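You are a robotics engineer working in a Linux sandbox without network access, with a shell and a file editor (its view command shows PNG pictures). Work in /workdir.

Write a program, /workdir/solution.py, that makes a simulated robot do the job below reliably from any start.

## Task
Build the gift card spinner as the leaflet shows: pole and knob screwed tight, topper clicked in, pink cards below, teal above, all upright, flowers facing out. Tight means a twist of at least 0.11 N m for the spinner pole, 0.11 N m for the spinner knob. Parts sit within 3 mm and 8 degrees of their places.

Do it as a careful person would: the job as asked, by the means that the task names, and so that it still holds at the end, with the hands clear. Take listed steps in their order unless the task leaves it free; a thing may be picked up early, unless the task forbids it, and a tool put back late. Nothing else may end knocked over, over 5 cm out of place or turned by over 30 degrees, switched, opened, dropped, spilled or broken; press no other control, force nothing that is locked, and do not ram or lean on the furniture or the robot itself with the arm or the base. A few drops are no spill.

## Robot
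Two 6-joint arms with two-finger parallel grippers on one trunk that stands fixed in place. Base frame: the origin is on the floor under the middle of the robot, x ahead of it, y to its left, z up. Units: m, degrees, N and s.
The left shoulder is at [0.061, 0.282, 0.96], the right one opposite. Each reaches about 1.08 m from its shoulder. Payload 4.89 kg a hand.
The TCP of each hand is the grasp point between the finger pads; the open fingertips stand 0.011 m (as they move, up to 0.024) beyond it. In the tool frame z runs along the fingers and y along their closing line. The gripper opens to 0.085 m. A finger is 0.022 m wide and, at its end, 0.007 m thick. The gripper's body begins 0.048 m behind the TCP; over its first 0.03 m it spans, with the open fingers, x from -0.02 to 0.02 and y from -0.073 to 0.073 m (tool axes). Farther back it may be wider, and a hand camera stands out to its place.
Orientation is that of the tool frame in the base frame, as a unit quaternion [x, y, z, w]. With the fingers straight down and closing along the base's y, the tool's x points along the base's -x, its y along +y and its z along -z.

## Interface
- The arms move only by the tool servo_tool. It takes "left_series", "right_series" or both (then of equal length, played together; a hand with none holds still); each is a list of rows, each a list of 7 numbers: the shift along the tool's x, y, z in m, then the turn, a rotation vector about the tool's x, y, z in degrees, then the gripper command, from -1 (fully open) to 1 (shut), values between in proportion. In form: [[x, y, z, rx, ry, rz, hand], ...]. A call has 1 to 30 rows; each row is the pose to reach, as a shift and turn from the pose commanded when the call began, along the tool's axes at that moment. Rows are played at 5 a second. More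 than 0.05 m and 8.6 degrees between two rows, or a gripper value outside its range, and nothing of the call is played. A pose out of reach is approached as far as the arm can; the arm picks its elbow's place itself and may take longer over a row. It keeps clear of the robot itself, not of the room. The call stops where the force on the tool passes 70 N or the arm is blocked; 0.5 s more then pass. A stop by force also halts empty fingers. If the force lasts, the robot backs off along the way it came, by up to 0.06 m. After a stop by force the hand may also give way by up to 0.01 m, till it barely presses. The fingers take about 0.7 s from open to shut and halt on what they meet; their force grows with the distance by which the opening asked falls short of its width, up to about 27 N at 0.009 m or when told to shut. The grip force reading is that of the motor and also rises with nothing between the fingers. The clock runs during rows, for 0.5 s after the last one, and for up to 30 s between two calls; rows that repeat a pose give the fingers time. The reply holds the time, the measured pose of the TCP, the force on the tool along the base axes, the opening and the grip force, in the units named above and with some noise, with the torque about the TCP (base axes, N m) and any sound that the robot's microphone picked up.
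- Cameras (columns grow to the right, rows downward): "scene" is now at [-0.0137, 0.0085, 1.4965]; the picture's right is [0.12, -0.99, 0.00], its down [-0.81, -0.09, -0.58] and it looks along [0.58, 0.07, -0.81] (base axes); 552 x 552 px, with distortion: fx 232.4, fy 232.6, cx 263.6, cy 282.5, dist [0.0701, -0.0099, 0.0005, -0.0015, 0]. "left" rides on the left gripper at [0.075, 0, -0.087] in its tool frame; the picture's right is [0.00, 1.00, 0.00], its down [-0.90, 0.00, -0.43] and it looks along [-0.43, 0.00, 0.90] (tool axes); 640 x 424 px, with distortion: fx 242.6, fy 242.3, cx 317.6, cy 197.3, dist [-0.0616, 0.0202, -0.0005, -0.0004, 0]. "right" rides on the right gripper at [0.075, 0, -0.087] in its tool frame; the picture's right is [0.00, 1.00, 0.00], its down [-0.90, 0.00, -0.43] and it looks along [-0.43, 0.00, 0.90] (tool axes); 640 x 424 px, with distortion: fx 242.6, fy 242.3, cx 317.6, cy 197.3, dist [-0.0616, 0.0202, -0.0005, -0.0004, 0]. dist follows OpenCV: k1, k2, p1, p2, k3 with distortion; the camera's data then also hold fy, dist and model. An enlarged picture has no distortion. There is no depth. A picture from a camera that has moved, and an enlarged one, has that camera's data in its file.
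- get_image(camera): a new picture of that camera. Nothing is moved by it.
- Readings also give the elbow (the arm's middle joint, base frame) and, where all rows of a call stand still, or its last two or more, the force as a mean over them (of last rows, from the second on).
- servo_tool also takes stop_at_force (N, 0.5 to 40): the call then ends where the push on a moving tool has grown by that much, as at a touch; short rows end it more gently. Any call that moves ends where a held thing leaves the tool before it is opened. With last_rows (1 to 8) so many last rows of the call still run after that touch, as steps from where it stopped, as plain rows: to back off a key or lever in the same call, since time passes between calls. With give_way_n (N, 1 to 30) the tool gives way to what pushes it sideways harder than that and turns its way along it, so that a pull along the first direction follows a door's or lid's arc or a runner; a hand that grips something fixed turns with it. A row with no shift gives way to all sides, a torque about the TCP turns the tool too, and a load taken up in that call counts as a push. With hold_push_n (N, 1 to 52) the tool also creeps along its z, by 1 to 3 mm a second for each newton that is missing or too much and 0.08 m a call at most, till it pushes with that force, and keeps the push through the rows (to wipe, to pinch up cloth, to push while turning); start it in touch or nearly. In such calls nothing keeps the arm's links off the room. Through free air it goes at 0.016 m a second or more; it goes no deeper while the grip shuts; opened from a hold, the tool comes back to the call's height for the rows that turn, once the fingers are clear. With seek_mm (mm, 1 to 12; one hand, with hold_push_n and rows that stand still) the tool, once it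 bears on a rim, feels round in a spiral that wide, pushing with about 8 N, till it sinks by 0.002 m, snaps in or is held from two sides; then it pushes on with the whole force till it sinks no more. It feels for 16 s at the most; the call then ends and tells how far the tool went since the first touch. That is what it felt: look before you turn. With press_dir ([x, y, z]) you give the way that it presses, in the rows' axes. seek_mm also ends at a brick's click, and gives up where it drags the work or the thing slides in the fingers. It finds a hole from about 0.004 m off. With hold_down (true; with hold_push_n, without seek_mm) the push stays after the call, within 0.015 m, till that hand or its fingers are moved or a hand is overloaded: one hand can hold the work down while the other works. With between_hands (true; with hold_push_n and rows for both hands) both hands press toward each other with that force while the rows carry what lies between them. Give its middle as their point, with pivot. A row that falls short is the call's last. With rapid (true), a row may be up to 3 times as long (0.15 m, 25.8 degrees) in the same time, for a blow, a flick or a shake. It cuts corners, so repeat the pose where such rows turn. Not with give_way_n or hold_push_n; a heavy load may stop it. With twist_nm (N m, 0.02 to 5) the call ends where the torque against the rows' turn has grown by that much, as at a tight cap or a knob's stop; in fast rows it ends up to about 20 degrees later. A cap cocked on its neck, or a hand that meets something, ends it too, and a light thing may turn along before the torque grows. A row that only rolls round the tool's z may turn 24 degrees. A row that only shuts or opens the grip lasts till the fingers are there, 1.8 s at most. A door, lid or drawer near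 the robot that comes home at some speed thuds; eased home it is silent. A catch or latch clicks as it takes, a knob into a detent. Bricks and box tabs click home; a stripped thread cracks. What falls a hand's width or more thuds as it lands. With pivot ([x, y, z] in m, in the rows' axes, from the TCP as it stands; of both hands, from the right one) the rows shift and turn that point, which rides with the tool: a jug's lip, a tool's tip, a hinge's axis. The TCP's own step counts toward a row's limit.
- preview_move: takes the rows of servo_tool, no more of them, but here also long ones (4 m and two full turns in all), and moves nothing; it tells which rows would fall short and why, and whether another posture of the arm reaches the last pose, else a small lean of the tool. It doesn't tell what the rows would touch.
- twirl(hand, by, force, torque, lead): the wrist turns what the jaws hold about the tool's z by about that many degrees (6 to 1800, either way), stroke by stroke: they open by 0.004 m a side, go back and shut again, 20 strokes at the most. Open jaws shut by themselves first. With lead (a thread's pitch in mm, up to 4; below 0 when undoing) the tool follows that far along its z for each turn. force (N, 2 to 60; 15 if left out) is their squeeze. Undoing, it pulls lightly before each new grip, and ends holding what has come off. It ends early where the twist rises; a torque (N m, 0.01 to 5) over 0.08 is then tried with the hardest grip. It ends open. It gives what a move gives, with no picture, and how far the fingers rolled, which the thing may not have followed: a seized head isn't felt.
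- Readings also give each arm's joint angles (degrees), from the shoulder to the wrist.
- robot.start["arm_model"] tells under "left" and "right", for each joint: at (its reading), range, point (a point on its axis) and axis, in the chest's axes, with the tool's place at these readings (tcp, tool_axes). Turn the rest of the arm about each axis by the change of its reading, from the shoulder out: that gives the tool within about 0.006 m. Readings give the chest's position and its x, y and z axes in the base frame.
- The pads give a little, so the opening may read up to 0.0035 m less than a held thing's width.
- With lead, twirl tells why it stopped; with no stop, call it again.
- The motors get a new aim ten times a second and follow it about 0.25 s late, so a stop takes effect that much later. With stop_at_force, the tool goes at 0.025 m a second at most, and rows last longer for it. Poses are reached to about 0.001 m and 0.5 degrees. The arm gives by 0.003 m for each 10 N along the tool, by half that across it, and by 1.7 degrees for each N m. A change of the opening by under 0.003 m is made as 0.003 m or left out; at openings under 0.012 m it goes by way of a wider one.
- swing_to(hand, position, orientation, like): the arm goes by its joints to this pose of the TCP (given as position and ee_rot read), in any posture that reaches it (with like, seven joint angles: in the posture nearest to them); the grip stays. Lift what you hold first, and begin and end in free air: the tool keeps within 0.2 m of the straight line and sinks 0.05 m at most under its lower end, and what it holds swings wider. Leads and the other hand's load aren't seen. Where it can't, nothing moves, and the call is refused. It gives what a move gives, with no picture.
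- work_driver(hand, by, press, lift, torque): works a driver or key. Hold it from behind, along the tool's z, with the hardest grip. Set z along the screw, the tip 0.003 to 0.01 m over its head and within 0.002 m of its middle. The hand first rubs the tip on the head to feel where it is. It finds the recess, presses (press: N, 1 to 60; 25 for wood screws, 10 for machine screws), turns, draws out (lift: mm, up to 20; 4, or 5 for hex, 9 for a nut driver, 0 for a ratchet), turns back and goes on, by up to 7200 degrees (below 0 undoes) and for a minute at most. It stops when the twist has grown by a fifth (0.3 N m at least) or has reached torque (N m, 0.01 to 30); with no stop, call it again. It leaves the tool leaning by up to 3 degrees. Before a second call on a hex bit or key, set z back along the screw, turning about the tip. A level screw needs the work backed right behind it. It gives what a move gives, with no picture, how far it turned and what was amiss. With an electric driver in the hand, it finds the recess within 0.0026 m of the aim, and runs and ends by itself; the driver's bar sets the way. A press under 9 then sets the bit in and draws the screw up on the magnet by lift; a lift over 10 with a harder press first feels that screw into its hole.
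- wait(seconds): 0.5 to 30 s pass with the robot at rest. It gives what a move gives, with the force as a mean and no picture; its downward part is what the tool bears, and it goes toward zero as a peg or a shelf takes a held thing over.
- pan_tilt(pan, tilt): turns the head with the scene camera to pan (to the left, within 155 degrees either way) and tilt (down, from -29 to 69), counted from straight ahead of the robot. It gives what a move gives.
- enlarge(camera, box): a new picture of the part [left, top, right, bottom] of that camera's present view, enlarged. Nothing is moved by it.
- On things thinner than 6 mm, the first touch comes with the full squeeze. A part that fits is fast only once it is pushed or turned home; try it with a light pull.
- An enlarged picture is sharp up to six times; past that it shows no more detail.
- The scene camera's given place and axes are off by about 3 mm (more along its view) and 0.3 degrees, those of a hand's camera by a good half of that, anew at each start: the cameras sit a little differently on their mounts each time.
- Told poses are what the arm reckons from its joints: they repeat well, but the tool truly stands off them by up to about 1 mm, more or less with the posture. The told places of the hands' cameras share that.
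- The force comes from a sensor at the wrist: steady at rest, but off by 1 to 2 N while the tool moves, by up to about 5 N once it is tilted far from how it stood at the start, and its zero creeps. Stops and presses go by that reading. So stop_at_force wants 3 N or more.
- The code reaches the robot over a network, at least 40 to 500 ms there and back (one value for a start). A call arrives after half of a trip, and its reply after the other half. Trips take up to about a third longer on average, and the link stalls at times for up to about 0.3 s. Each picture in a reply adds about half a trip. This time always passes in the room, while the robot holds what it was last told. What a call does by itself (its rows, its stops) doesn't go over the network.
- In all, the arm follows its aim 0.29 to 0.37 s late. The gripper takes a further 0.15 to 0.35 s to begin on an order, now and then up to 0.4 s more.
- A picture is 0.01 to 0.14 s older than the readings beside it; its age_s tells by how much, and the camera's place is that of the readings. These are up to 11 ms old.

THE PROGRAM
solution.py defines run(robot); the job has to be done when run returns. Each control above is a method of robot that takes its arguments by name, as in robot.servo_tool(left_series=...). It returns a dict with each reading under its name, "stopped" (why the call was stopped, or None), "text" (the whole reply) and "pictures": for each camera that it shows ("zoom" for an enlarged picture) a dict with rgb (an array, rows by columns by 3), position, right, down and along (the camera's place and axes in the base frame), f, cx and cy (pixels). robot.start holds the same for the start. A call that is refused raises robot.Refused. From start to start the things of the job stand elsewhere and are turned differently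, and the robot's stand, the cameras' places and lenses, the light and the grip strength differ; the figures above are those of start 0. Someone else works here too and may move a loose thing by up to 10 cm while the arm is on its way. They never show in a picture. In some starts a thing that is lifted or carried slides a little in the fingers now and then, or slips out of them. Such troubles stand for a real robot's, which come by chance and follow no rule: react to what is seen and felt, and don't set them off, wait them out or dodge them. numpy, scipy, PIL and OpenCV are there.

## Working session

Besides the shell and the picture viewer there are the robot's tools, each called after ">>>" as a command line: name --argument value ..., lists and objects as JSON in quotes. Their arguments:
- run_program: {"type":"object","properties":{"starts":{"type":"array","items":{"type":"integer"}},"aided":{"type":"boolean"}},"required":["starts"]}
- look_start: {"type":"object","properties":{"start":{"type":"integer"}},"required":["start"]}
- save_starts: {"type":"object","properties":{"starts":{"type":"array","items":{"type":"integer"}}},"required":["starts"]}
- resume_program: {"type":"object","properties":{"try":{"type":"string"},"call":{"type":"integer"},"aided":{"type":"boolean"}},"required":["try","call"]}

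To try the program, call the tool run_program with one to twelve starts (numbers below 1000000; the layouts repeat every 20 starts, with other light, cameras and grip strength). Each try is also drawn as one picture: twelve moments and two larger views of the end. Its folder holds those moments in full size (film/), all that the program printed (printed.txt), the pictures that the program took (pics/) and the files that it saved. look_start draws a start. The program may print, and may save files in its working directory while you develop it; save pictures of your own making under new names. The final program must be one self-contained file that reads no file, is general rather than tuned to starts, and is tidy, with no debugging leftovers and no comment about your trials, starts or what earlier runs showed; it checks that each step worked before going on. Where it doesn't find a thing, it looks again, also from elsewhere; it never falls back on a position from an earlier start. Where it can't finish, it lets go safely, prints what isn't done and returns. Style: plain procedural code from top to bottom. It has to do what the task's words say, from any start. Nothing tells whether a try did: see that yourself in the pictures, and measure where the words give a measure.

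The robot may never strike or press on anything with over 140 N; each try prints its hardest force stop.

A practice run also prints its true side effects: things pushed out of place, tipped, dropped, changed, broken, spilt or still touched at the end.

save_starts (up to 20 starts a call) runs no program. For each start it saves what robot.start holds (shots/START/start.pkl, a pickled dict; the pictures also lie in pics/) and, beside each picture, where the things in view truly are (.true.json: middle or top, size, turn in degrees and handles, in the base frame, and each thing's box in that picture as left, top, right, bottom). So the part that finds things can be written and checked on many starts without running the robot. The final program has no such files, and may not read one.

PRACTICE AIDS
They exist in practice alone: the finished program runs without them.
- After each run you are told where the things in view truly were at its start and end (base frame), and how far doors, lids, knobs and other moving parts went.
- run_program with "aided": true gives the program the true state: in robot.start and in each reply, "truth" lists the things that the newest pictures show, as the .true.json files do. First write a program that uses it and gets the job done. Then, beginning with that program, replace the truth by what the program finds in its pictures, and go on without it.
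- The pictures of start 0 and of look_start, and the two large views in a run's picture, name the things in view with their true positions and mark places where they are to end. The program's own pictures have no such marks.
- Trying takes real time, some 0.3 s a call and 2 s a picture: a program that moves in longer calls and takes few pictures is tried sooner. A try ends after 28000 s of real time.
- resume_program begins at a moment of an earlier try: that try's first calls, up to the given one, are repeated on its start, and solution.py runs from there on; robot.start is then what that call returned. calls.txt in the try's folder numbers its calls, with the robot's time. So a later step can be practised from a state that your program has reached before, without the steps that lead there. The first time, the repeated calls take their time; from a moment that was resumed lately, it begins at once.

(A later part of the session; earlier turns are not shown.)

>>> run_program --starts '[0,1,3,4,5,7,8,9]' --aided true

```text
start 0: the program ran to its end; ended at 1253 s after 434 calls; force stops 0; side effects: none; picture: runs/014_start0/film.png
truly, at the start (base frame, m): spinner foot middle [0.876, 0.076, 0.777], turned -104.0 degrees; bearing ring middle [0.597, 0.159, 0.746], turned -2.0 degrees; card carousel middle [0.733, 0.273, 0.757], turned -75.0 degrees; gift card pack middle [0.652, 0.414, 0.786], turned -88.0 degrees; gift card pack middle [0.744, 0.418, 0.786], turned -88.0 degrees; gift card pack middle [0.745, -0.321, 0.786], turned -70.0 degrees; gift card pack middle [0.789, -0.305, 0.786], turned -70.0 degrees; card carousel middle [0.726, -0.115, 0.757], turned 60.0 degrees; gift card pack middle [0.698, 0.416, 0.786], turned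 -88.0 degrees; gift card pack middle [0.79, 0.42, 0.786], turned -88.0 degrees; gift card pack middle [0.702, -0.337, 0.786], turned -70.0 degrees; gift card pack middle [0.832, -0.289, 0.786], turned -70.0 degrees; spinner pole middle [0.844, -0.097, 0.803], turned -129.0 degrees; spinner knob middle [0.714, 0.157, 0.754], turned -74.0 degrees; price topper middle [0.974, -0.074, 0.746], turned 99.0 degrees; slotted card holder middle [0.767, -0.313, 0.752], turned -70.0 degrees
truly, at the end (base frame, m): spinner foot middle [0.707, 0.033, 0.777], turned -105.0 degrees; bearing ring middle [0.708, 0.033, 0.762], turned -34.0 degrees; card carousel middle [0.708, 0.033, 0.785], turned -150.0 degrees; gift card pack middle [0.753, 0.059, 0.81], turned 120.0 degrees; gift card pack middle [0.663, 0.007, 0.81], turned -60.0 degrees; gift card pack middle [0.735, -0.012, 0.81], turned 30.0 degrees; gift card pack middle [0.682, 0.078, 0.81], turned -150.0 degrees; card carousel middle [0.707, 0.032, 0.9], turned 30.0 degrees; gift card pack middle [0.753, 0.059, 0.925], turned 121.0 degrees; gift card pack middle [0.681, 0.077, 0.925], turned -150.0 degrees; gift card pack middle [0.689, -0.239, 0.778], turned -66.0 degrees; gift card pack middle [0.832, -0.289, 0.786], turned -70.0 degrees; spinner pole middle [0.707, 0.033, 0.867], turned -96.0 degrees; spinner knob middle [0.707, 0.033, 0.936], turned 158.0 degrees; price topper middle [0.974, -0.074, 0.746], turned 99.0 degrees; slotted card holder middle [0.767, -0.313, 0.752], turned -70.0 degrees
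Setback: the fingers do not get round the pink: None
Setback: the carousel is not where it was
Setback: the left hand was stopped: stopped in row 16 (left hand): the held thing left the tool; the commanded pose is now the measured one
Setback: the fingers do not get round the teal: None
Setback: the right hand was stopped: stopped in row 14 (right hand): the held thing left the tool; the commanded pose is now the measured one
Setback: the fingers do not get round the teal: None
EXC RuntimeError: dev: too many troubles

start 1: the program ran to its end; ended at 667 s after 265 calls; force stops 0; side effects: none; picture: runs/014_start1/film.png
truly, at the start (base frame, m): spinner foot middle [0.833, 0.112, 0.777], turned -103.0 degrees; bearing ring middle [0.551, 0.21, 0.746], turned -149.0 degrees; card carousel middle [0.684, 0.322, 0.757], turned 71.0 degrees; gift card pack middle [0.621, 0.47, 0.786], turned -73.0 degrees; gift card pack middle [0.71, 0.497, 0.786], turned -73.0 degrees; gift card pack middle [0.771, -0.241, 0.786], turned -56.0 degrees; gift card pack middle [0.809, -0.215, 0.786], turned -56.0 degrees; card carousel middle [0.647, 0.079, 0.757], turned -63.0 degrees; gift card pack middle [0.666, 0.484, 0.786], turned -73.0 degrees; gift card pack middle [0.754, 0.51, 0.786], turned -73.0 degrees; gift card pack middle [0.732, -0.266, 0.786], turned -56.0 degrees; gift card pack middle [0.847, -0.19, 0.786], turned -56.0 degrees; spinner pole middle [0.775, -0.01, 0.803], turned -64.0 degrees; spinner knob middle [0.66, 0.199, 0.754], turned -131.0 degrees; price topper middle [0.594, -0.066, 0.746], turned 69.0 degrees; slotted card holder middle [0.688, 0.49, 0.752], turned -73.0 degrees
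truly, at the end (base frame, m): spinner foot middle [0.73, 0.014, 0.777], turned -105.0 degrees; bearing ring middle [0.73, 0.014, 0.762], turned -119.0 degrees; card carousel middle [0.73, 0.015, 0.785], turned 29.0 degrees; gift card pack middle [0.621, 0.47, 0.786], turned -73.0 degrees; gift card pack middle [0.775, 0.04, 0.81], turned 119.0 degrees; gift card pack middle [0.705, 0.06, 0.81], turned -150.0 degrees; gift card pack middle [0.685, -0.012, 0.81], turned -61.0 degrees; card carousel middle [0.591, 0.103, 0.757], turned -62.0 degrees; gift card pack middle [0.666, 0.484, 0.786], turned -73.0 degrees; gift card pack middle [0.754, 0.51, 0.786], turned -73.0 degrees; gift card pack middle [0.732, -0.266, 0.786], turned -56.0 degrees; gift card pack middle [0.847, -0.19, 0.786], turned -56.0 degrees; spinner pole middle [0.73, 0.014, 0.866], turned -64.0 degrees; spinner knob middle [0.66, 0.199, 0.754], turned -131.0 degrees; price topper middle [0.594, -0.066, 0.746], turned 69.0 degrees; sign block middle [0.83, -0.105, 0.751], turned -90.0 degrees
Setback: the carousel is not where it was
Setback: the foot meets something over the table
Setback: no hand can take the pink anywhere
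Setback: no hand can take the pink anywhere
Setback: no hand can take the pink anywhere
Setback: no hand can take the pink anywhere
EXC RuntimeError: dev: too many troubles

start 3: the program ran to its end; ended at 1395 s after 533 calls; force stops 0; side effects: rack sign is still touched; picture: runs/014_start3/film.png
truly, at the start (base frame, m): spinner foot middle [0.873, -0.063, 0.777], turned -3.0 degrees; bearing ring middle [0.954, 0.201, 0.746], turned -4.0 degrees; card carousel middle [0.757, 0.14, 0.757], turned 113.0 degrees; gift card pack middle [0.725, 0.343, 0.786], turned -80.0 degrees; gift card pack middle [0.816, 0.359, 0.786], turned -80.0 degrees; gift card pack middle [0.755, -0.357, 0.786], turned -107.0 degrees; gift card pack middle [0.799, -0.371, 0.786], turned -107.0 degrees; card carousel middle [0.669, -0.053, 0.757], turned 146.0 degrees; gift card pack middle [0.771, 0.351, 0.786], turned -80.0 degrees; gift card pack middle [0.861, 0.367, 0.786], turned -80.0 degrees; gift card pack middle [0.711, -0.343, 0.786], turned -107.0 degrees; gift card pack middle [0.843, -0.384, 0.786], turned -107.0 degrees; spinner pole middle [0.766, -0.204, 0.803], turned -97.0 degrees; spinner knob middle [0.612, 0.363, 0.754], turned 25.0 degrees; price topper middle [0.615, -0.312, 0.746], turned 161.0 degrees; slotted card holder middle [0.793, 0.355, 0.752], turned -80.0 degrees
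truly, at the end (base frame, m): spinner foot middle [0.787, -0.035, 0.867], turned 48.0 degrees; bearing ring middle [0.787, -0.035, 0.851], turned 17.0 degrees; card carousel middle [0.788, -0.031, 0.989], turned 77.0 degrees; gift card pack middle [0.794, 0.018, 0.898], turned 172.0 degrees; gift card pack middle [0.838, -0.041, 0.899], turned 82.0 degrees; gift card pack middle [0.736, -0.026, 0.899], turned -97.0 degrees; gift card pack middle [0.78, -0.085, 0.901], turned -8.0 degrees; card carousel middle [0.787, -0.034, 0.874], turned 172.0 degrees; gift card pack middle [0.801, 0.022, 1.013], turned 167.0 degrees; gift card pack middle [0.738, -0.019, 1.014], turned -103.0 degrees; gift card pack middle [0.84, -0.042, 1.014], turned 76.0 degrees; gift card pack middle [0.777, -0.079, 1.016], turned -13.0 degrees; spinner pole middle [0.788, -0.032, 0.956], turned -13.0 degrees; spinner knob middle [0.788, -0.03, 1.025], turned 78.0 degrees; price topper middle [0.789, -0.03, 1.057], turned 168.0 degrees; sign block middle [0.88, -0.255, 0.751], turned -90.0 degrees
Setback: the carousel is not where it was
Setback: the fingers do not get round the pink: None
Setback: the fingers do not get round the pink: None
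Setback: the right hand fell short of its goal
Setback: the spinner is not where it was
Setback: not to be found: the spinner
EXC RuntimeError: dev: too many troubles

start 4: the program ran to its end; ended at 1370 s after 549 calls; force stops 0; side effects: none; picture: runs/014_start4/film.png
truly, at the start (base frame, m): spinner foot middle [0.785, -0.083, 0.777], turned -90.0 degrees; bearing ring middle [0.902, -0.05, 0.746], turned 156.0 degrees; card carousel middle [0.705, 0.096, 0.757], turned 3.0 degrees; gift card pack middle [0.699, 0.229, 0.786], turned -72.0 degrees; gift card pack middle [0.786, 0.258, 0.786], turned -72.0 degrees; gift card pack middle [0.849, -0.443, 0.786], turned -87.0 degrees; gift card pack middle [0.895, -0.44, 0.786], turned -87.0 degrees; card carousel middle [0.686, -0.261, 0.757], turned 107.0 degrees; gift card pack middle [0.743, 0.244, 0.786], turned -72.0 degrees; gift card pack middle [0.83, 0.273, 0.786], turned -72.0 degrees; gift card pack middle [0.803, -0.445, 0.786], turned -87.0 degrees; gift card pack middle [0.941, -0.437, 0.786], turned -87.0 degrees; spinner pole middle [0.84, -0.202, 0.803], turned -89.0 degrees; spinner knob middle [0.94, 0.231, 0.754], turned 2.0 degrees; price topper middle [0.919, -0.124, 0.746], turned -87.0 degrees; slotted card holder middle [0.872, -0.441, 0.752], turned -87.0 degrees
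truly, at the end (base frame, m): spinner foot middle [0.699, -0.058, 0.777], turned -91.0 degrees; bearing ring middle [0.699, -0.058, 0.762], turned 116.0 degrees; card carousel middle [0.699, -0.059, 0.785], turned -65.0 degrees; gift card pack middle [0.746, -0.038, 0.81], turned 115.0 degrees; gift card pack middle [0.651, -0.08, 0.81], turned -65.0 degrees; gift card pack middle [0.722, -0.105, 0.81], turned 24.0 degrees; gift card pack middle [0.676, -0.011, 0.81], turned -156.0 degrees; card carousel middle [0.699, -0.058, 0.9], turned 119.0 degrees; gift card pack middle [0.743, 0.244, 0.786], turned -72.0 degrees; gift card pack middle [0.83, 0.273, 0.786], turned -72.0 degrees; gift card pack middle [0.803, -0.445, 0.786], turned -87.0 degrees; gift card pack middle [0.941, -0.437, 0.786], turned -87.0 degrees; spinner pole middle [0.699, -0.058, 0.867], turned -55.0 degrees; spinner knob middle [0.94, 0.231, 0.754], turned 2.0 degrees; price topper middle [0.919, -0.124, 0.746], turned -87.0 degrees; leaflet middle [1.139, -0.011, 0.873], turned -94.0 degrees
Setback: the right hand was stopped: stopped in row 15 (right hand): the held thing left the tool; the commanded pose is now the measured one
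Setback: the left hand was stopped: stopped in row 20 (left hand): the held thing left the tool; the commanded pose is now the measured one
Setback: the carousel is not seen on the spinner
Setback: not to be found: carousel
Setback: not to be found: carousel
Setback: not to be found: carousel
EXC RuntimeError: dev: too many troubles

start 5: the program ran to its end; ended at 626 s after 244 calls; force stops 0; side effects: none; picture: runs/014_start5/film.png
truly, at the start (base frame, m): spinner foot middle [0.577, -0.114, 0.777], turned -1.0 degrees; bearing ring middle [0.773, 0.211, 0.746], turned -94.0 degrees; card carousel middle [0.628, 0.101, 0.757], turned -74.0 degrees; gift card pack middle [0.57, 0.265, 0.786], turned -59.0 degrees; gift card pack middle [0.649, 0.312, 0.786], turned -59.0 degrees; gift card pack middle [0.714, -0.47, 0.786], turned -63.0 degrees; gift card pack middle [0.755, -0.449, 0.786], turned -63.0 degrees; card carousel middle [0.595, -0.299, 0.757], turned -87.0 degrees; gift card pack middle [0.61, 0.289, 0.786], turned -59.0 degrees; gift card pack middle [0.689, 0.335, 0.786], turned -59.0 degrees; gift card pack middle [0.673, -0.491, 0.786], turned -63.0 degrees; gift card pack middle [0.796, -0.428, 0.786], turned -63.0 degrees; spinner pole middle [0.692, -0.289, 0.803], turned -117.0 degrees; spinner knob middle [0.728, -0.223, 0.754], turned -13.0 degrees; price topper middle [0.835, -0.199, 0.746], turned -108.0 degrees; slotted card holder middle [0.63, 0.3, 0.752], turned -59.0 degrees
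truly, at the end (base frame, m): spinner foot middle [0.575, -0.115, 0.777], turned -1.0 degrees; bearing ring middle [0.575, -0.115, 0.762], turned -125.0 degrees; card carousel middle [0.576, -0.114, 0.9], turned -60.0 degrees; gift card pack middle [0.621, -0.088, 0.81], turned 120.0 degrees; gift card pack middle [0.549, -0.069, 0.81], turned -150.0 degrees; gift card pack middle [0.531, -0.141, 0.81], turned -60.0 degrees; gift card pack middle [0.601, -0.159, 0.81], turned 30.0 degrees; card carousel middle [0.575, -0.114, 0.785], turned -60.0 degrees; gift card pack middle [0.61, 0.289, 0.786], turned -59.0 degrees; gift card pack middle [0.689, 0.335, 0.786], turned -59.0 degrees; gift card pack middle [0.673, -0.491, 0.786], turned -63.0 degrees; gift card pack middle [0.796, -0.428, 0.786], turned -63.0 degrees; spinner pole middle [0.575, -0.115, 0.867], turned -83.0 degrees; spinner knob middle [0.636, -0.217, 0.754], turned -93.0 degrees; price topper middle [0.835, -0.199, 0.746], turned -108.0 degrees; sign block middle [0.78, -0.305, 0.751], turned -90.0 degrees
Setback: the knob is not where it was
Setback: no hand can take the knob anywhere
Setback: no hand can take the knob anywhere
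Setback: no hand can take the knob anywhere
Setback: no hand can take the knob anywhere
Setback: no hand can take the knob anywhere
EXC RuntimeError: dev: too many troubles

start 7: the program ran to its end; ended at 1182 s after 435 calls; force stops 0; side effects: rack sign is still touched; picture: runs/014_start7/film.png
truly, at the start (base frame, m): spinner foot middle [0.685, -0.021, 0.777], turned -16.0 degrees; bearing ring middle [0.958, 0.168, 0.746], turned 115.0 degrees; card carousel middle [0.855, 0.154, 0.757], turned -86.0 degrees; gift card pack middle [0.576, 0.308, 0.786], turned -67.0 degrees; gift card pack middle [0.661, 0.345, 0.786], turned -67.0 degrees; gift card pack middle [0.628, -0.381, 0.786], turned -103.0 degrees; gift card pack middle [0.672, -0.391, 0.786], turned -103.0 degrees; card carousel middle [0.618, -0.202, 0.757], turned -82.0 degrees; gift card pack middle [0.619, 0.327, 0.786], turned -67.0 degrees; gift card pack middle [0.703, 0.363, 0.786], turned -67.0 degrees; gift card pack middle [0.583, -0.37, 0.786], turned -103.0 degrees; gift card pack middle [0.717, -0.402, 0.786], turned -103.0 degrees; spinner pole middle [0.719, -0.232, 0.803], turned -62.0 degrees; spinner knob middle [0.552, 0.005, 0.754], turned 46.0 degrees; price topper middle [0.805, -0.346, 0.746], turned 129.0 degrees; slotted card holder middle [0.64, 0.336, 0.752], turned -67.0 degrees
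truly, at the end (base frame, m): spinner foot middle [0.706, -0.17, 0.865], turned -20.0 degrees; bearing ring middle [0.705, -0.17, 0.849], turned 80.0 degrees; card carousel middle [0.708, -0.17, 0.987], turned -156.0 degrees; gift card pack middle [0.753, -0.148, 0.896], turned 116.0 degrees; gift card pack middle [0.683, -0.123, 0.897], turned -154.0 degrees; gift card pack middle [0.66, -0.192, 0.898], turned -64.0 degrees; gift card pack middle [0.729, -0.216, 0.897], turned 26.0 degrees; card carousel middle [0.706, -0.17, 0.872], turned -64.0 degrees; gift card pack middle [0.756, -0.149, 1.011], turned 114.0 degrees; gift card pack middle [0.687, -0.122, 1.012], turned -156.0 degrees; gift card pack middle [0.73, -0.218, 1.012], turned 25.0 degrees; gift card pack middle [0.661, -0.192, 1.013], turned -66.0 degrees; spinner pole middle [0.707, -0.17, 0.954], turned -36.0 degrees; spinner knob middle [0.708, -0.17, 1.023], turned 147.0 degrees; price topper middle [0.708, -0.17, 1.055], turned 117.0 degrees; sign block middle [0.83, -0.255, 0.751], turned -90.0 degrees
Setback: the right hand fell short of its goal
Setback: the spinner is not where it was
Setback: no hand can take the topper anywhere
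Setback: no hand can take the topper anywhere
Setback: no hand can take the topper anywhere
Setback: no hand can take the topper anywhere
EXC RuntimeError: dev: too many troubles

start 8: the program ran to its end; ended at 1305 s after 477 calls; force stops 0; side effects: rack sign is still touched; picture: runs/014_start8/film.png
truly, at the start (base frame, m): spinner foot middle [0.715, 0.02, 0.777], turned -69.0 degrees; bearing ring middle [0.52, 0.047, 0.746], turned 127.0 degrees; card carousel middle [0.574, 0.217, 0.757], turned -176.0 degrees; gift card pack middle [0.567, 0.434, 0.786], turned -118.0 degrees; gift card pack middle [0.648, 0.39, 0.786], turned -118.0 degrees; gift card pack middle [0.684, -0.323, 0.786], turned -109.0 degrees; gift card pack middle [0.728, -0.337, 0.786], turned -109.0 degrees; card carousel middle [0.553, -0.173, 0.757], turned -22.0 degrees; gift card pack middle [0.607, 0.412, 0.786], turned -118.0 degrees; gift card pack middle [0.688, 0.368, 0.786], turned -118.0 degrees; gift card pack middle [0.641, -0.308, 0.786], turned -109.0 degrees; gift card pack middle [0.772, -0.352, 0.786], turned -109.0 degrees; spinner pole middle [0.787, -0.115, 0.803], turned -86.0 degrees; spinner knob middle [0.847, 0.153, 0.754], turned 15.0 degrees; price topper middle [0.52, -0.367, 0.746], turned 72.0 degrees; slotted card holder middle [0.628, 0.401, 0.752], turned -118.0 degrees
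truly, at the end (base frame, m): spinner foot middle [0.418, 0.501, 0.862], turned -101.0 degrees; bearing ring middle [0.418, 0.501, 0.847], turned 95.0 degrees; card carousel middle [0.418, 0.501, 0.87], turned 87.0 degrees; gift card pack middle [0.47, 0.498, 0.895], turned 87.0 degrees; gift card pack middle [0.422, 0.552, 0.895], turned 177.0 degrees; gift card pack middle [0.367, 0.503, 0.895], turned -93.0 degrees; gift card pack middle [0.415, 0.449, 0.894], turned -3.0 degrees; card carousel middle [0.417, 0.5, 0.985], turned -1.0 degrees; gift card pack middle [0.418, 0.551, 1.01], turned 180.0 degrees; gift card pack middle [0.47, 0.498, 1.01], turned 89.0 degrees; gift card pack middle [0.366, 0.501, 1.01], turned -91.0 degrees; gift card pack middle [0.416, 0.448, 1.009], turned -1.0 degrees; spinner pole middle [0.418, 0.5, 0.951], turned -85.0 degrees; spinner knob middle [0.418, 0.499, 1.021], turned 33.0 degrees; price topper middle [0.418, 0.499, 1.053], turned 89.0 degrees; sign block middle [0.78, -0.205, 0.751], turned -90.0 degrees
Setback: the right hand fell short of its goal
Setback: the spinner is not where it was
Setback: not to be found: the spinner
Setback: no hand can take the topper anywhere
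Setback: no hand can take the topper anywhere
Setback: no hand can take the topper anywhere
EXC RuntimeError: dev: too many troubles

start 9: the program ran to its end; ended at 1143 s after 402 calls; force stops 0; side effects: rack sign is still touched; picture: runs/014_start9/film.png
truly, at the start (base frame, m): spinner foot middle [0.767, -0.037, 0.777], turned 39.0 degrees; bearing ring middle [0.695, 0.17, 0.746], turned -22.0 degrees; card carousel middle [0.568, 0.084, 0.757], turned 176.0 degrees; gift card pack middle [0.55, 0.249, 0.786], turned -74.0 degrees; gift card pack middle [0.639, 0.273, 0.786], turned -74.0 degrees; gift card pack middle [0.659, -0.461, 0.786], turned -97.0 degrees; gift card pack middle [0.704, -0.466, 0.786], turned -97.0 degrees; card carousel middle [0.567, -0.237, 0.757], turned -88.0 degrees; gift card pack middle [0.594, 0.261, 0.786], turned -74.0 degrees; gift card pack middle [0.683, 0.286, 0.786], turned -74.0 degrees; gift card pack middle [0.613, -0.455, 0.786], turned -97.0 degrees; gift card pack middle [0.75, -0.472, 0.786], turned -97.0 degrees; spinner pole middle [0.774, -0.175, 0.803], turned -84.0 degrees; spinner knob middle [0.747, 0.113, 0.754], turned -145.0 degrees; price topper middle [0.695, -0.29, 0.746], turned -158.0 degrees; sign block middle [0.78, -0.305, 0.751], turned -90.0 degrees
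truly, at the end (base frame, m): spinner foot middle [0.747, -0.104, 0.864], turned 62.0 degrees; bearing ring middle [0.747, -0.104, 0.849], turned -30.0 degrees; card carousel middle [0.747, -0.103, 0.872], turned -127.0 degrees; gift card pack middle [0.778, -0.062, 0.896], turned 143.0 degrees; gift card pack middle [0.705, -0.072, 0.897], turned -126.0 degrees; gift card pack middle [0.788, -0.133, 0.897], turned 53.0 degrees; gift card pack middle [0.716, -0.144, 0.898], turned -37.0 degrees; card carousel middle [0.749, -0.101, 0.987], turned -41.0 degrees; gift card pack middle [0.784, -0.06, 1.011], turned 139.0 degrees; gift card pack middle [0.71, -0.066, 1.012], turned -132.0 degrees; gift card pack middle [0.788, -0.135, 1.012], turned 48.0 degrees; gift card pack middle [0.715, -0.139, 1.013], turned -41.0 degrees; spinner pole middle [0.748, -0.102, 0.953], turned -31.0 degrees; spinner knob middle [0.749, -0.1, 1.023], turned -159.0 degrees; price topper middle [0.75, -0.1, 1.055], turned 140.0 degrees; leaflet middle [1.012, -0.184, 0.873], turned -83.0 degrees
Setback: the right hand fell short of its goal
Setback: the spinner is not where it was
Setback: no hand can take the topper anywhere
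Setback: no hand can take the topper anywhere
Setback: no hand can take the topper anywhere
Setback: no hand can take the topper anywhere
EXC RuntimeError: dev: too many troubles
```

```bash
cd /workdir && awk '/CARRY topper/{f=1} f' runs/014_start7/log.txt | cut -c1-330 | head -60
```

```text
[344 999s] CARRY topper loose right (0.8180 -0.3350 0.7640 y38.8 p-30.0) -> SPINNER (0.6675 -0.0311 0.9832 y28.1 p66.0) cost 13.8
[348 1008s]   fit loose topper v348 (0.7834 -0.3631 0.7485 x-141.3 t96.0/39) d [1.0 0.5 0.0] 0.1deg mark 0.69 true[-0.2 -0.3 0.4] t96
[350 1013s]   play {'stop_at_force': 5} off [0.1 -0.2 -0.2] F [-0.4, -0.7, -1.5] M [0.01, 0.02, -0.02]
[351 1013s]   fit loose topper v351 (0.7835 -0.3635 0.7485 x-141.4 t96.0/39) d [0.1 -0.4 0.0] 0.0deg mark 0.70 true[-0.3 0.1 0.4] t96
[352 1015s]   grip 0.0561 25.4 F [-0.7, -0.5, -1.1]
[356 1026s]   fit held topper v356 (0.6859 -0.0208 0.9651 x27.8 t0.2/146) d [0.3 0.3 -0.0] 0.2deg mark 0.35 true[-0.8 -1.2 -1.1] t1
[356 1026s]   fit held topper v356 (0.6860 -0.0208 0.9651 x27.8 t0.9/39) d [-0.1 -0.0 0.1] 0.9deg mark 0.36! true[-1.3 -1.5 -1.1] t1
[357 1026s]   fit built foot+13 v357 (0.6853 -0.0216 0.7400 x0.0 t0.0/0) d [-0.0 -0.1 0.0] 0.0deg mark 0.51 true[-0.3 -0.4 -3.0] t0
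[357 1026s]   fit built carousel+4 v357 (0.6853 -0.0216 0.8830 x-61.3 t0.0/0) d [0.0 0.0 0.0] 0.6deg mark 0.50 true[-0.3 -0.4 0.0] t0
[357 1026s]   fit built foot+13 v357 (0.6853 -0.0217 0.7400 x0.0 t0.0/0) d [-0.0 -0.0 0.0] 0.0deg mark 0.50 true[-0.3 -0.3 -3.0] t0
[359 1031s]    reply servo_tool ['stopped in row 10 (right hand): TOUCH'] 
[359 1031s]   play {'stop_at_force': 4} off [-0.1 0.1 1.3] F [1.0, -0.9, 4.8] M [-0.27, 0.32, 0.1]
[364 1043s]    reply servo_tool ['stopped in row 10 (right hand): TOUCH'] 
[364 1043s]   play {'stop_at_force': 5} off [-0.4 0.3 3.6] F [0.2, 0.1, 0.4] M [-0.05, -0.02, 0.02]
[365 1047s]    reply servo_tool ['heard: snap'] 
[365 1047s]   play {'hold_push_n': 35} off [0.5 0.1 -1.5] F [-3.6, -1.0, 35.0] M [-0.03, 0.05, 0.0]
[366 1049s]   FOLLOW 4 (0.6855 -0.0211 1.0254 y28.4 p0.6) (0.6854 -0.0214 1.0508 y28.5 p0.0) at (0.6856 -0.0216 1.0324 y28.4 p-0.6) time_s: 1049.1 | left_position: [0.4193, 0.5, 1.0791] | left_ee_rot: [0.0, 1.0, 0.0, -0.002] | left_contact_force: [-0.3, 0.2, 0.2] | left_mean force: [-0.17, 0.09, 0.34] | left_moment: [-0.02, -0.0
[366 1049s] TROUBLE <run_path>.Trouble: the right hand fell short of its goal
[369 1054s] CARRY topper loose right (0.6854 -0.0215 0.9913 y28.5 p0.0) -> SPINNER (0.6853 -0.0217 0.9891 y28.7 p0.2) cost 3.7
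[372 1058s]   fit loose topper v372 (0.6849 -0.0216 0.9417 x30.3 t0.3/56) d [-0.4 0.0 0.0] 1.8deg mark 0.34 true[0.0 -0.5 -1.7] t0
[374 1064s]   play {'stop_at_force': 5} off [-0.3 -0.3 0.7] F [-0.5, 0.1, -0.3] M [-0.02, -0.11, 0.0]
[375 1064s]   fit loose topper v375 (0.6847 -0.0219 0.9417 x30.3 t0.3/56) d [-0.2 -0.3 0.0] 0.0deg mark 0.31 true[0.2 -0.2 -1.7] t0
[376 1066s]   grip 0.0561 25.4 F [0.0, -0.2, 0.4]
[379 1070s]   fit held topper v379 (0.6853 -0.0221 0.9657 x28.9 t0.5/70) d [-0.0 -0.1 -0.0] 0.3deg mark 0.28! true[-0.4 -0.1 -1.7] t0
[379 1070s]   fit held topper v379 (0.6821 -0.0238 0.9583 x28.9 t11.2/29) d [3.6 0.0 7.4] 10.8deg mark 0.33 true[-1.8 -0.9 6.2] t0
[380 1070s]   fit built foot+13 v380 (0.6845 -0.0221 0.7400 x0.0 t0.0/0) d [-0.8 -0.5 0.0] 0.0deg mark 0.21! true[1.5 0.1 21.0] t0
[380 1070s]   fit built carousel+4 v380 (0.6853 -0.0217 0.8830 x-65.1 t0.0/0) d [-0.0 -0.0 0.0] 3.8deg mark 0.19! true[0.7 -0.3 24.0] t0
[380 1070s]   fit built foot+13 v380 (0.6845 -0.0221 0.7400 x0.0 t0.0/0) d [-0.8 -0.5 0.0] 0.0deg mark 0.22! true[1.5 0.1 21.0] t0
[380 1070s] TROUBLE <run_path>.Trouble: the spinner is not where it was
[407 1127s]   search foot [386, 388, 390, 393, 395, 398, 400, 402, 405, 407] [([0.687, -0.365, 0.78], 0.19, '128'), ([1.128, 0.337, 0.78], 0.11, '590')]
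[432 1178s]   search foot [386, 388, 390, 393, 395, 398, 400, 402, 405, 407, 411, 413, 415, 418, 420, 423, 425, 427, 430, 432] [([1.108, -0.483, 0.78], 0.29, '328'), ([1.128, 0.337, 0.78], 0.11, '590')]
[432 1178s]   fit loose block v402 (0.8293 -0.2550 0.7400 x-0.1 t0.0/0) d [-0.3 -0.5 0.0] 0.3deg mark 0.31! true[0.7 0.0 0.0] t0
[432 1178s] TROUBLE <run_path>.Trouble: no hand can take the topper anywhere
[433 1180s] TROUBLE <run_path>.Trouble: no hand can take the topper anywhere
[434 1180s] TROUBLE <run_path>.Trouble: no hand can take the topper anywhere
[435 1182s] TROUBLE <run_path>.Trouble: no hand can take the topper anywhere
[435 1182s] Traceback (most recent call last):
  File "solution.py", line 1358, in build
    added = add_part(ORDER[len(spinner_parts()) - 1]) if spinner_parts() else set_up_foot()
            ~~~~~~~~^^^^^^^^^^^^^^^^^^^^^^^^^^^^^^^^^
  File "solution.py", line 1337, in add_part
    return carry(way_to_table(max(zip(things, grips), key=lambda pair: len(pair[1]))[0], sum(places, [])))
                 ~~~~~~~~~~~~^^^^^^^^^^^^^^^^^^^^^^^^^^^^^^^^^^^^^^^^^^^^^^^^^^^^^^^^^^^^^^^^^^^^^^^^^^^^
  File "solution.py", line 1093, in way_to_table
    raise Trouble(f"no hand can take the {thing['kind']} anywhere")
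<run_path>.Trouble: no hand can take the topper anywhere

During handling of the above exception, another exception occurred:

Traceback (most recent call last):
  File "solution.py", line 1477, in run
    try: _run(robot)
         ~~~~^^^^^^^
  File "solution.py", line 1373, in run
    build()
    ~~~~~^^
  File "solution.py", line 1361, in build
    back_off()
    ~~~~~~~~^^
  File "solution.py", line 1472, in back_off
```

View /workdir/runs/014_start7/film.png

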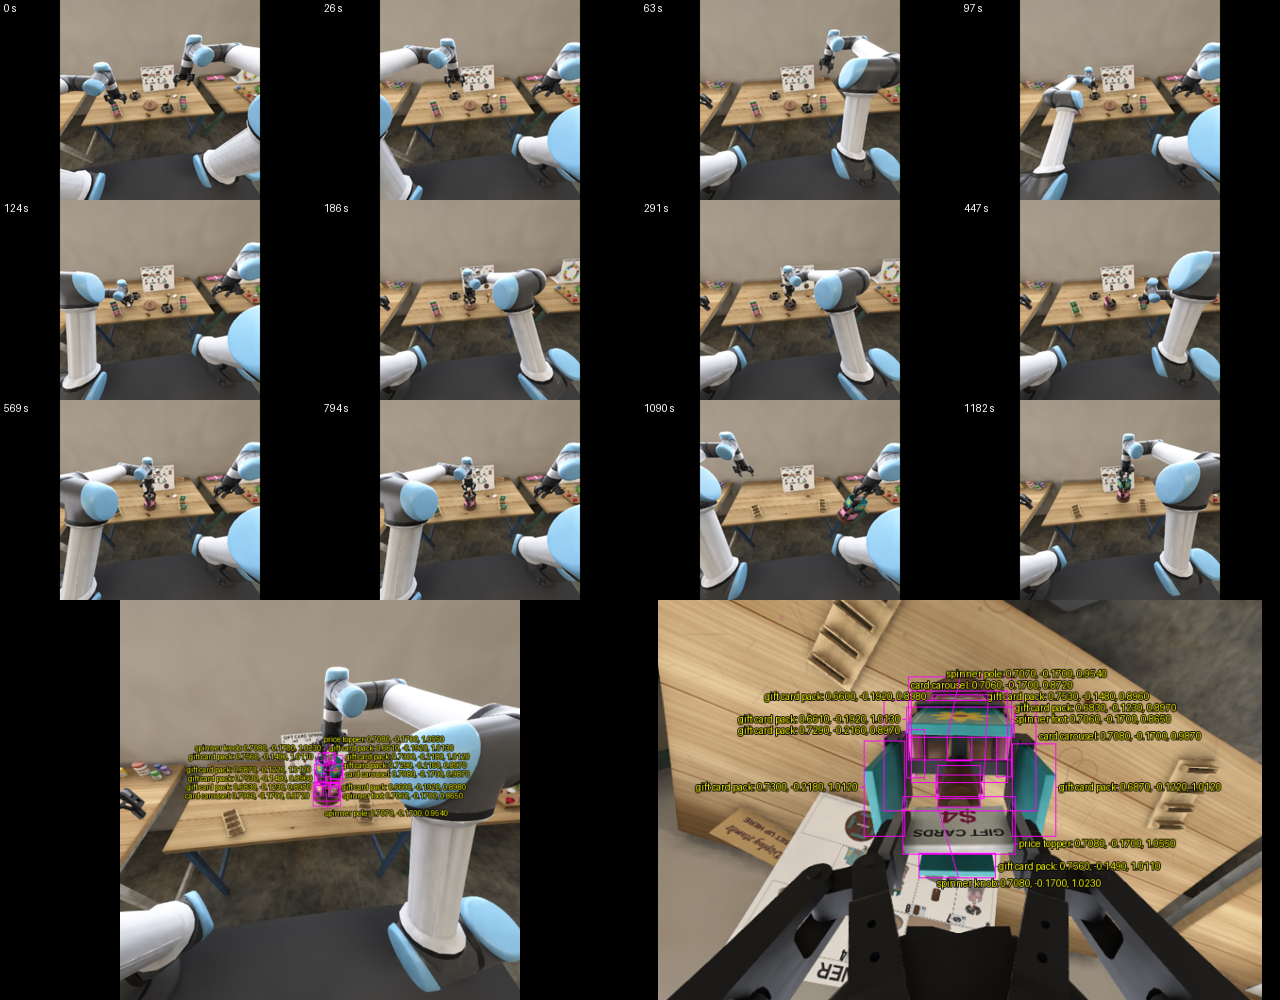

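```bash
cd /workdir && grep -h "FOLLOW" runs/014_start7/log.txt | cut -c300-1200; for s in 0 3; do echo == $s; grep -B7 -m3 "TROUBLE" runs/014_start$s/log.txt | cut -c1-220; done
```

```text
34] | left_moment: [-0.02, -0.03, 0.02] | left_grip_width: 0.072 | left_gripper_force: 0.1 | left_joint angles: [-33.8, -20.1, 0.0, 115.7, 95.4, 90.2, -33.8] | left_elbow: [-0.0578, 0.3331, 1.359] | right_position: [0.6856, -0.0216, 1.0324] | right_ee_rot: [-0.245, 0.969, -0.001, -0.005] | right_contact_force: [-0.6, 0.0, -0.7] | right_mean force: [-0.26, 0.02, -0.51] | right_moment: [-0.02, -0.13, -0.03] | right_grip_width: 0.0 | right_gripper_force: 20.7 | right_joint angles: [22.1, 34.6, 0.0, 60.4, 94.5, 90.1, -6.2] | right_elbow: [0.2809, -0.3229, 1.3099] | right joints allow a turn about the tool's z of: [180.0, -160.0] | chest position: [-0.0001, 0.0, 0.9599] | chest axes: [[1.0, 0.0, 0.0], [0.0, 1.0, 0.0], [0.0, 0.0, 1.0]] | head pan, tilt: [-6.3, 46.1]
== 0
[174 508s]   fit loose pink v174 (0.6818 0.0771 0.7720 x121.8 t0.3/122) d [0.0 0.0 -0.0] 0.0deg mark 0.74 true[-0.8 -0.2 0.0] t0
[174 508s]   fit loose pink v174 (0.6818 0.0771 0.7720 x121.8 t0.3/122) d [0.0 0.0 0.0] 0.0deg mark 0.74! true[-0.8 -0.2 0.0] t0
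[174 508s] CARRY pink loose left (0.7431 0.4170 0.8214 y2.6 p10.0) -> SPINNER (0.6635 0.0050 0.8454 y31.8 p10.0) cost 3.4
[180 527s]   fit loose pink v180 (0.7506 0.4172 0.7480 x-177.5 t0.0/0) d [6.3 0.1 0.0] 0.1deg mark 0.42 true[-6.6 0.8 0.0] t0
[180 527s]   way round False [1.    0.443 0.043]
[182 532s]   play {'stop_at_force': 5} off [-0.0 0.1 -0.0] F [-0.4, 0.2, 0.4] M [-0.03, -0.03, 0.02]
[183 532s]   fit loose pink v183 (0.7443 0.4189 0.7480 x-177.6 t0.0/0) d [-6.3 1.6 0.0] 0.1deg mark 0.64 true[-0.3 -0.9 0.0] t0
[183 532s] TROUBLE <run_path>.Trouble: the fingers do not get round the pink: None
--
[203 573s]   fit built carousel+3 v203 (0.7100 0.0336 0.7680 x-59.3 t0.0/0) d [0.0 0.0 0.0] 0.0deg mark 0.45 true[-1.0 -0.6 0.0] t0
[203 573s]   fit built foot+6 v203 (0.7099 0.0336 0.7400 x0.0 t0.0/0) d [-0.0 0.0 0.0] 0.0deg mark 0.51 true[-1.9 -0.6 -3.0] t0
[204 573s]   fit loose pink v204 (0.6653 0.0072 0.7720 x-149.3 t0.3/-149) d [-0.2 -0.0 0.0] 0.3deg mark 0.79 true[-1.1 -0.1 0.0] t0
[204 573s]   fit loose pink v204 (0.6653 0.0072 0.7720 x-149.3 t0.3/-149) d [0.0 0.0 -0.0] 0.0deg mark 0.79 true[-1.1 -0.1 0.0] t0
[204 573s]   fit loose pink v204 (0.6653 0.0072 0.7720 x-149.3 t0.3/-149) d [0.0 0.0 0.0] 0.0deg mark 0.79! true[-1.1 -0.1 0.0] t0
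[204 573s] CARRY carousel loose right (0.7263 -0.1163 0.7789 y60.0 p0.0) -> SPINNER (0.7099 0.0336 0.9219 y30.7 p0.0) cost 2.3
[210 593s]   fit loose carousel v210 (0.7254 -0.1215 0.7400 x56.3 t0.0/0) d [-0.9 -5.1 0.0] 3.6deg mark 0.18! true[-56.4 -38.5 0.0] t0
[210 593s] TROUBLE <run_path>.Trouble: the carousel is not where it was
--
[320 1006s]   fit loose teal v320 (0.7904 0.4206 0.7480 x-177.5 t0.0/0) d [-0.7 1.0 0.0] 0.9deg mark 0.69 true[-0.4 -0.6 0.0] t0
[320 1006s]   way round False [1.    0.507 0.046]
[322 1012s]   play {'stop_at_force': 5} off [0.3 -0.3 -0.1] F [-0.8, 0.3, 0.9] M [-0.03, -0.11, 0.02]
[323 1012s]   fit loose teal v323 (0.7903 0.4199 0.7480 x-177.6 t0.0/0) d [-0.1 -0.7 0.0] 0.0deg mark 0.62 true[-0.3 0.1 0.0] t0
[324 1014s]   grip 0.0560 27.0 F [-0.8, -0.1, 1.1]
[326 1021s]    reply servo_tool ['heard: thud', 'stopped in row 16 (left hand): the held thing left the tool'] 
[326 1021s]   FOLLOW 21 (0.7908 0.4202 0.8683 y2.7 p0.2) (0.6823 0.0777 0.9946 y-60.6 p0.2) at (0.7176 0.1887 1.0082 y-39.9 p0.0) time_s: 1020.8 | left_position: [0.7176, 0.1887, 1.0082] | left_ee_rot: [0.341, 0.94, 0.0,
[326 1021s] TROUBLE <run_path>.Trouble: the left hand was stopped: stopped in row 16 (left hand): the held thing left the tool; the commanded pose is now the measured one
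== 3
[96 207s]   play {'stop_at_force': 4} off [0.3 0.0 3.2] F [-0.5, 0.2, 1.1] M [-0.01, -0.03, -0.01]
[99 210s]   fit built foot v99 (0.7289 -0.0108 0.7400 x0.0 t0.0/0) d [-0.1 -0.0 0.0] 0.0deg mark 0.53 true[-0.9 -0.2 -3.0] t0
[99 210s]   fit built foot v99 (0.7289 -0.0107 0.7400 x0.0 t0.0/0) d [0.0 0.0 0.0] 0.0deg mark 0.54 true[-0.9 -0.3 -3.0] t0
[100 210s]   fit loose ring v100 (0.7289 -0.0107 0.7558 x-30.0 t0.0/0) d [0.0 0.0 -0.2] 0.0deg mark 0.59 true[-0.9 -0.3 0.2] t0
[100 210s]   fit loose ring v100 (0.7289 -0.0107 0.7558 x-30.0 t0.0/0) d [0.0 0.0 0.0] 0.0deg mark 0.59! true[-0.9 -0.3 0.2] t0
[100 210s] CARRY carousel loose right (0.6390 -0.1740 0.7789 y0.0 p0.0) -> SPINNER (0.7289 -0.0107 0.8069 y30.0 p0.0) cost 2.1
[106 229s]   fit loose carousel v106 (0.6406 -0.1910 0.7400 x-1.4 t0.0/0) d [1.6 -17.0 0.0] 1.4deg mark 0.18! true[39.4 -7.0 0.0] t0
[106 229s] TROUBLE <run_path>.Trouble: the carousel is not where it was
--
[195 517s]   fit loose pink v195 (0.7711 0.0126 0.7719 x29.0 t1.8/29) d [0.0 0.0 -0.1] 0.0deg mark 0.72 true[0.9 0.8 0.1] t0
[195 517s]   fit loose pink v195 (0.7711 0.0126 0.7719 x29.0 t1.8/29) d [0.0 0.0 0.0] 0.0deg mark 0.72! true[0.9 0.8 0.1] t0
[195 517s] CARRY pink loose left (0.8143 0.3586 0.8214 y10.0 p10.0) -> SPINNER (0.7018 0.0348 0.8454 y-61.0 p10.0) cost 3.3
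[199 528s]   fit loose pink v199 (0.8159 0.3591 0.7480 x-170.6 t0.0/0) d [0.3 0.3 0.0] 0.6deg mark 0.71 true[0.1 -0.1 0.0] t0
[199 528s]   way round False [1.    0.449 0.047]
[201 533s]   play {'stop_at_force': 5} off [-0.2 -0.5 0.6] F [0.8, 0.6, 0.9] M [-0.09, 0.15, 0.0]
[202 533s]   fit loose pink v202 (0.8110 0.3561 0.7480 x-170.3 t0.0/0) d [-4.9 -3.1 0.0] 0.3deg mark 0.56 true[5.0 2.9 0.0] t0
[202 533s] TROUBLE <run_path>.Trouble: the fingers do not get round the pink: None
--
[227 583s]   fit loose pink v227 (0.7041 0.0322 0.7720 x119.6 t0.4/120) d [0.0 0.0 -0.0] 0.0deg mark 0.77 true[-1.0 0.6 0.0] t0
[227 583s]   fit loose pink v227 (0.7041 0.0322 0.7720 x119.6 t0.4/120) d [0.0 0.0 0.0] 0.0deg mark 0.77! true[-1.0 0.6 0.0] t0
[227 583s] CARRY pink loose right (0.7977 -0.3714 0.8214 y-16.7 p10.0) -> SPINNER (0.6830 -0.0388 0.8454 y29.6 p10.0) cost 3.0
[231 592s]   fit loose pink v231 (0.8000 -0.3714 0.7480 x161.9 t0.0/0) d [1.0 0.4 0.0] 1.4deg mark 0.71 true[-1.0 0.4 0.0] t0
[231 592s]   way round False [1.    0.453 0.047]
[233 597s]   play {'stop_at_force': 5} off [0.2 0.3 0.1] F [0.3, -0.6, 0.5] M [0.05, 0.06, 0.02]
[234 597s]   fit loose pink v234 (0.7958 -0.3683 0.7480 x162.7 t0.0/0) d [-4.2 3.1 0.0] 0.8deg mark 0.45 true[3.2 -2.7 0.0] t0
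[234 597s] TROUBLE <run_path>.Trouble: the fingers do not get round the pink: None
```

```bash
cd /workdir && cat dev/show.py dev/lib.py; python dev/show.py 014_start0 180 183 && cp m.png m1.png && python dev/show.py 014_start3 199 202 231 234
```

```text
# show.py run n n n ... : the views with the fits made on them
exec(open('/workdir/dev/lib.py').read())
ims=[]
for a in sys.argv[1:]:
    if '_' in a: run='runs/'+a; F=fits_of(run); continue
    n=int(a); v=view_of(run,n); last={}
    for f in F:
        if n in f['views']:
            for i in f['which']: last[i]=(f['before'][i]['kind'],np.array(f['motion'])@np.array(f['before'][i]['pose']))
    im=np.ascontiguousarray(draw(v,list(last.values()),2,None,1.25)); cv2.putText(im,f'{run[9:]} {n}',(5,40),0,1.3,(255,255,255),3); ims.append(im)
c=min(3,len(ims)) if len(ims)!=4 else 2
sheet(ims,'m.png',c,(600,440) if c>2 else (860,600))
import glob, json, sys, time
from PIL import Image
for _f in sorted(glob.glob('/workdir/src/*.py')):
    exec(compile(open(_f).read(), _f, 'exec'))
np.set_printoptions(precision=4, suppress=True, linewidth=160)
NAMES={'spinner foot':'foot','bearing ring':'ring','card carousel':'carousel','spinner pole':'pole','spinner knob':'knob','price topper':'topper','gift card pack':'card','slotted card holder':'holder'}
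def load(path, hand=None, table=None):
    d=json.load(open(path+'.json')); d['rgb']=np.array(Image.open(path+'.png').convert('RGB'))
    if 'read' in d:
        r=d['read']
        hand=hand or min(HANDS,key=lambda h:np.linalg.norm(np.array(r[h+'_position'])-d['position']))
        tool=frame(r[hand+'_position'],Rotation.from_quat(r[hand+'_ee_rot']).as_matrix()); w=r[hand+'_grip_width']
    else: tool=frame([0,0,5]); w=.085
    v=make_view(d,tool,w,table); v['rgb']=d['rgb']; v['truth']=d.get('truth') or []; v['name']=path; v['side']=hand; v['w']=w
    return v
def tpose(t, kind=None):
    kind=kind or NAMES[t['name']]; c=np.array(t['centre']); yaw=t['yaw']
    if kind in('card','pink','teal'): return frame([c[0],c[1],c[2]-.038],turn(Z,yaw-90))
    if kind=='holder': return frame([c[0],c[1],TABLE],turn(Z,yaw-90))
    if t['tilt']<10: return frame([c[0],c[1],t['foot_top_z'][0]],turn(Z,yaw))
    if kind=='knob': R=turn(Z,yaw+180)@turn(Y,90); return frame(c-R@[0,0,.018],R)
    if kind=='topper': R=turn(Z,yaw-90)@turn(Y,96); return frame(c-R@[0,0,.0275],R)
def draw(v, items, sc=2, crop=None, gain=1.0):
    im=np.clip(v['rgb'].astype(np.float32)*gain,0,255).astype(np.uint8)
    im=cv2.resize(im,None,fx=sc,fy=sc,interpolation=cv2.INTER_CUBIC); allp=[]
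    for kind,pose in items:
        e=outline(MODELS[kind],pose,v,[(MODELS[k]['solids'],p) for k,p in items if p is not pose])
        if not len(e['points']): continue
        p=(project(v,e['points'])+.5)*sc-.5; allp.append(p)
        for q,r in zip(p,e['rim']): cv2.circle(im,(int(round(q[0])),int(round(q[1]))),2,(0,255,0) if r else (255,255,0),-1)
    if crop and allp:
        p=np.vstack(allp); lo=np.maximum(p.min(0)-crop,0).astype(int); hi=(p.max(0)+crop).astype(int); im=im[lo[1]:hi[1],lo[0]:hi[0]]
    return im[::-1,::-1]
def sheet(ims, out, cols=3, size=(640,480)):
    W=np.zeros((size[1]*((len(ims)+cols-1)//cols),size[0]*cols,3),np.uint8)
    for k,i in enumerate(ims):
        s=min(size[0]/i.shape[1],size[1]/i.shape[0]); i=cv2.resize(np.ascontiguousarray(i),None,fx=s,fy=s,interpolation=cv2.INTER_AREA if s<1 else cv2.INTER_CUBIC)[:size[1],:size[0]]
        W[(k//cols)*size[1]:(k//cols)*size[1]+i.shape[0],(k%cols)*size[0]:(k%cols)*size[0]+i.shape[1]]=i
    Image.fromarray(W).save(out)
def view_of(run, n):
    d=json.load(open(f'{run}/v{n:03d}.json'))
    cand=sorted(glob.glob(f'{run}/pics/*_zoom.json')); vs=sorted(glob.glob(f'{run}/v*.json'))
    f=cand[vs.index(f'{run}/v{n:03d}.json')-len(vs)]
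    d['rgb']=np.array(Image.open(f[:-4]+'png').convert('RGB')); r=d['read']; h=d['side']
    M=np.array(d['mount']) if 'mount' in d else frame(np.array([.07475,0,-.08664])-OLD.get(run.split('start')[1]+h[0],np.zeros(3))*np.array(.001),turn(Y,-25.51)@turn(Z,90))
    v=make_view(d,frame(r[h+'_position'],camera_axes(d)@M[:3,:3].T),M,hand_model(round(1000*min(r[h+'_grip_width'],.085)))['solids'][:-2],np.float32(d['table']))
    v.update(rgb=d['rgb'],truth=d.get('truth') or [],side=h,n=n,w=r[h+'_grip_width']); return v
def fits_of(run):
    F=[json.loads(l) for l in open(run+'/fits.jsonl')]
    for f in F: f.update({k:np.array(f[k]) for k in('pose','start','motion') if k in f})
    return F
def ruled(im, x0, y0, px, step=5):
    im=np.ascontiguousarray(np.clip(im,0,255).astype(np.uint8))
    for x in range(int(np.ceil(x0)),int(x0+im.shape[1]/px)+1):
        u=int((x-x0)*px); cv2.line(im,(u,0),(u,im.shape[0] if x%step==0 else 8),(255,0,0),1)
        if x%step==0: cv2.putText(im,str(x),(u+2,24),0,.5,(0,255,0),1)
    for y in range(int(np.ceil(y0)),int(y0+im.shape[0]/px)+1):
        u=int((y-y0)*px); cv2.line(im,(0,u),(im.shape[1] if y%step==0 else 8,u),(255,0,0),1)
        if y%step==0: cv2.putText(im,str(y),(10,u-2),0,.5,(0,255,0),1)
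    return im
OLD={'0l':(-.2,.91,-1.4),'0r':(1.93,.05,-1.3),'3l':(2.6,.35,-1.48),'3r':(1.53,.79,-1.9),'7l':(2.65,.67,-1.8),'7r':(-1.5,.18,3.9),'8l':(1.5,1.7,.23),'8r':(-.45,.65,.5),'12l':(-.57,-1.1,1.27),'12r':(-.48,.07,3.2),'10l':(1.28,-1.16,-1.2),'10r':(.92,.28,1.8)}
```

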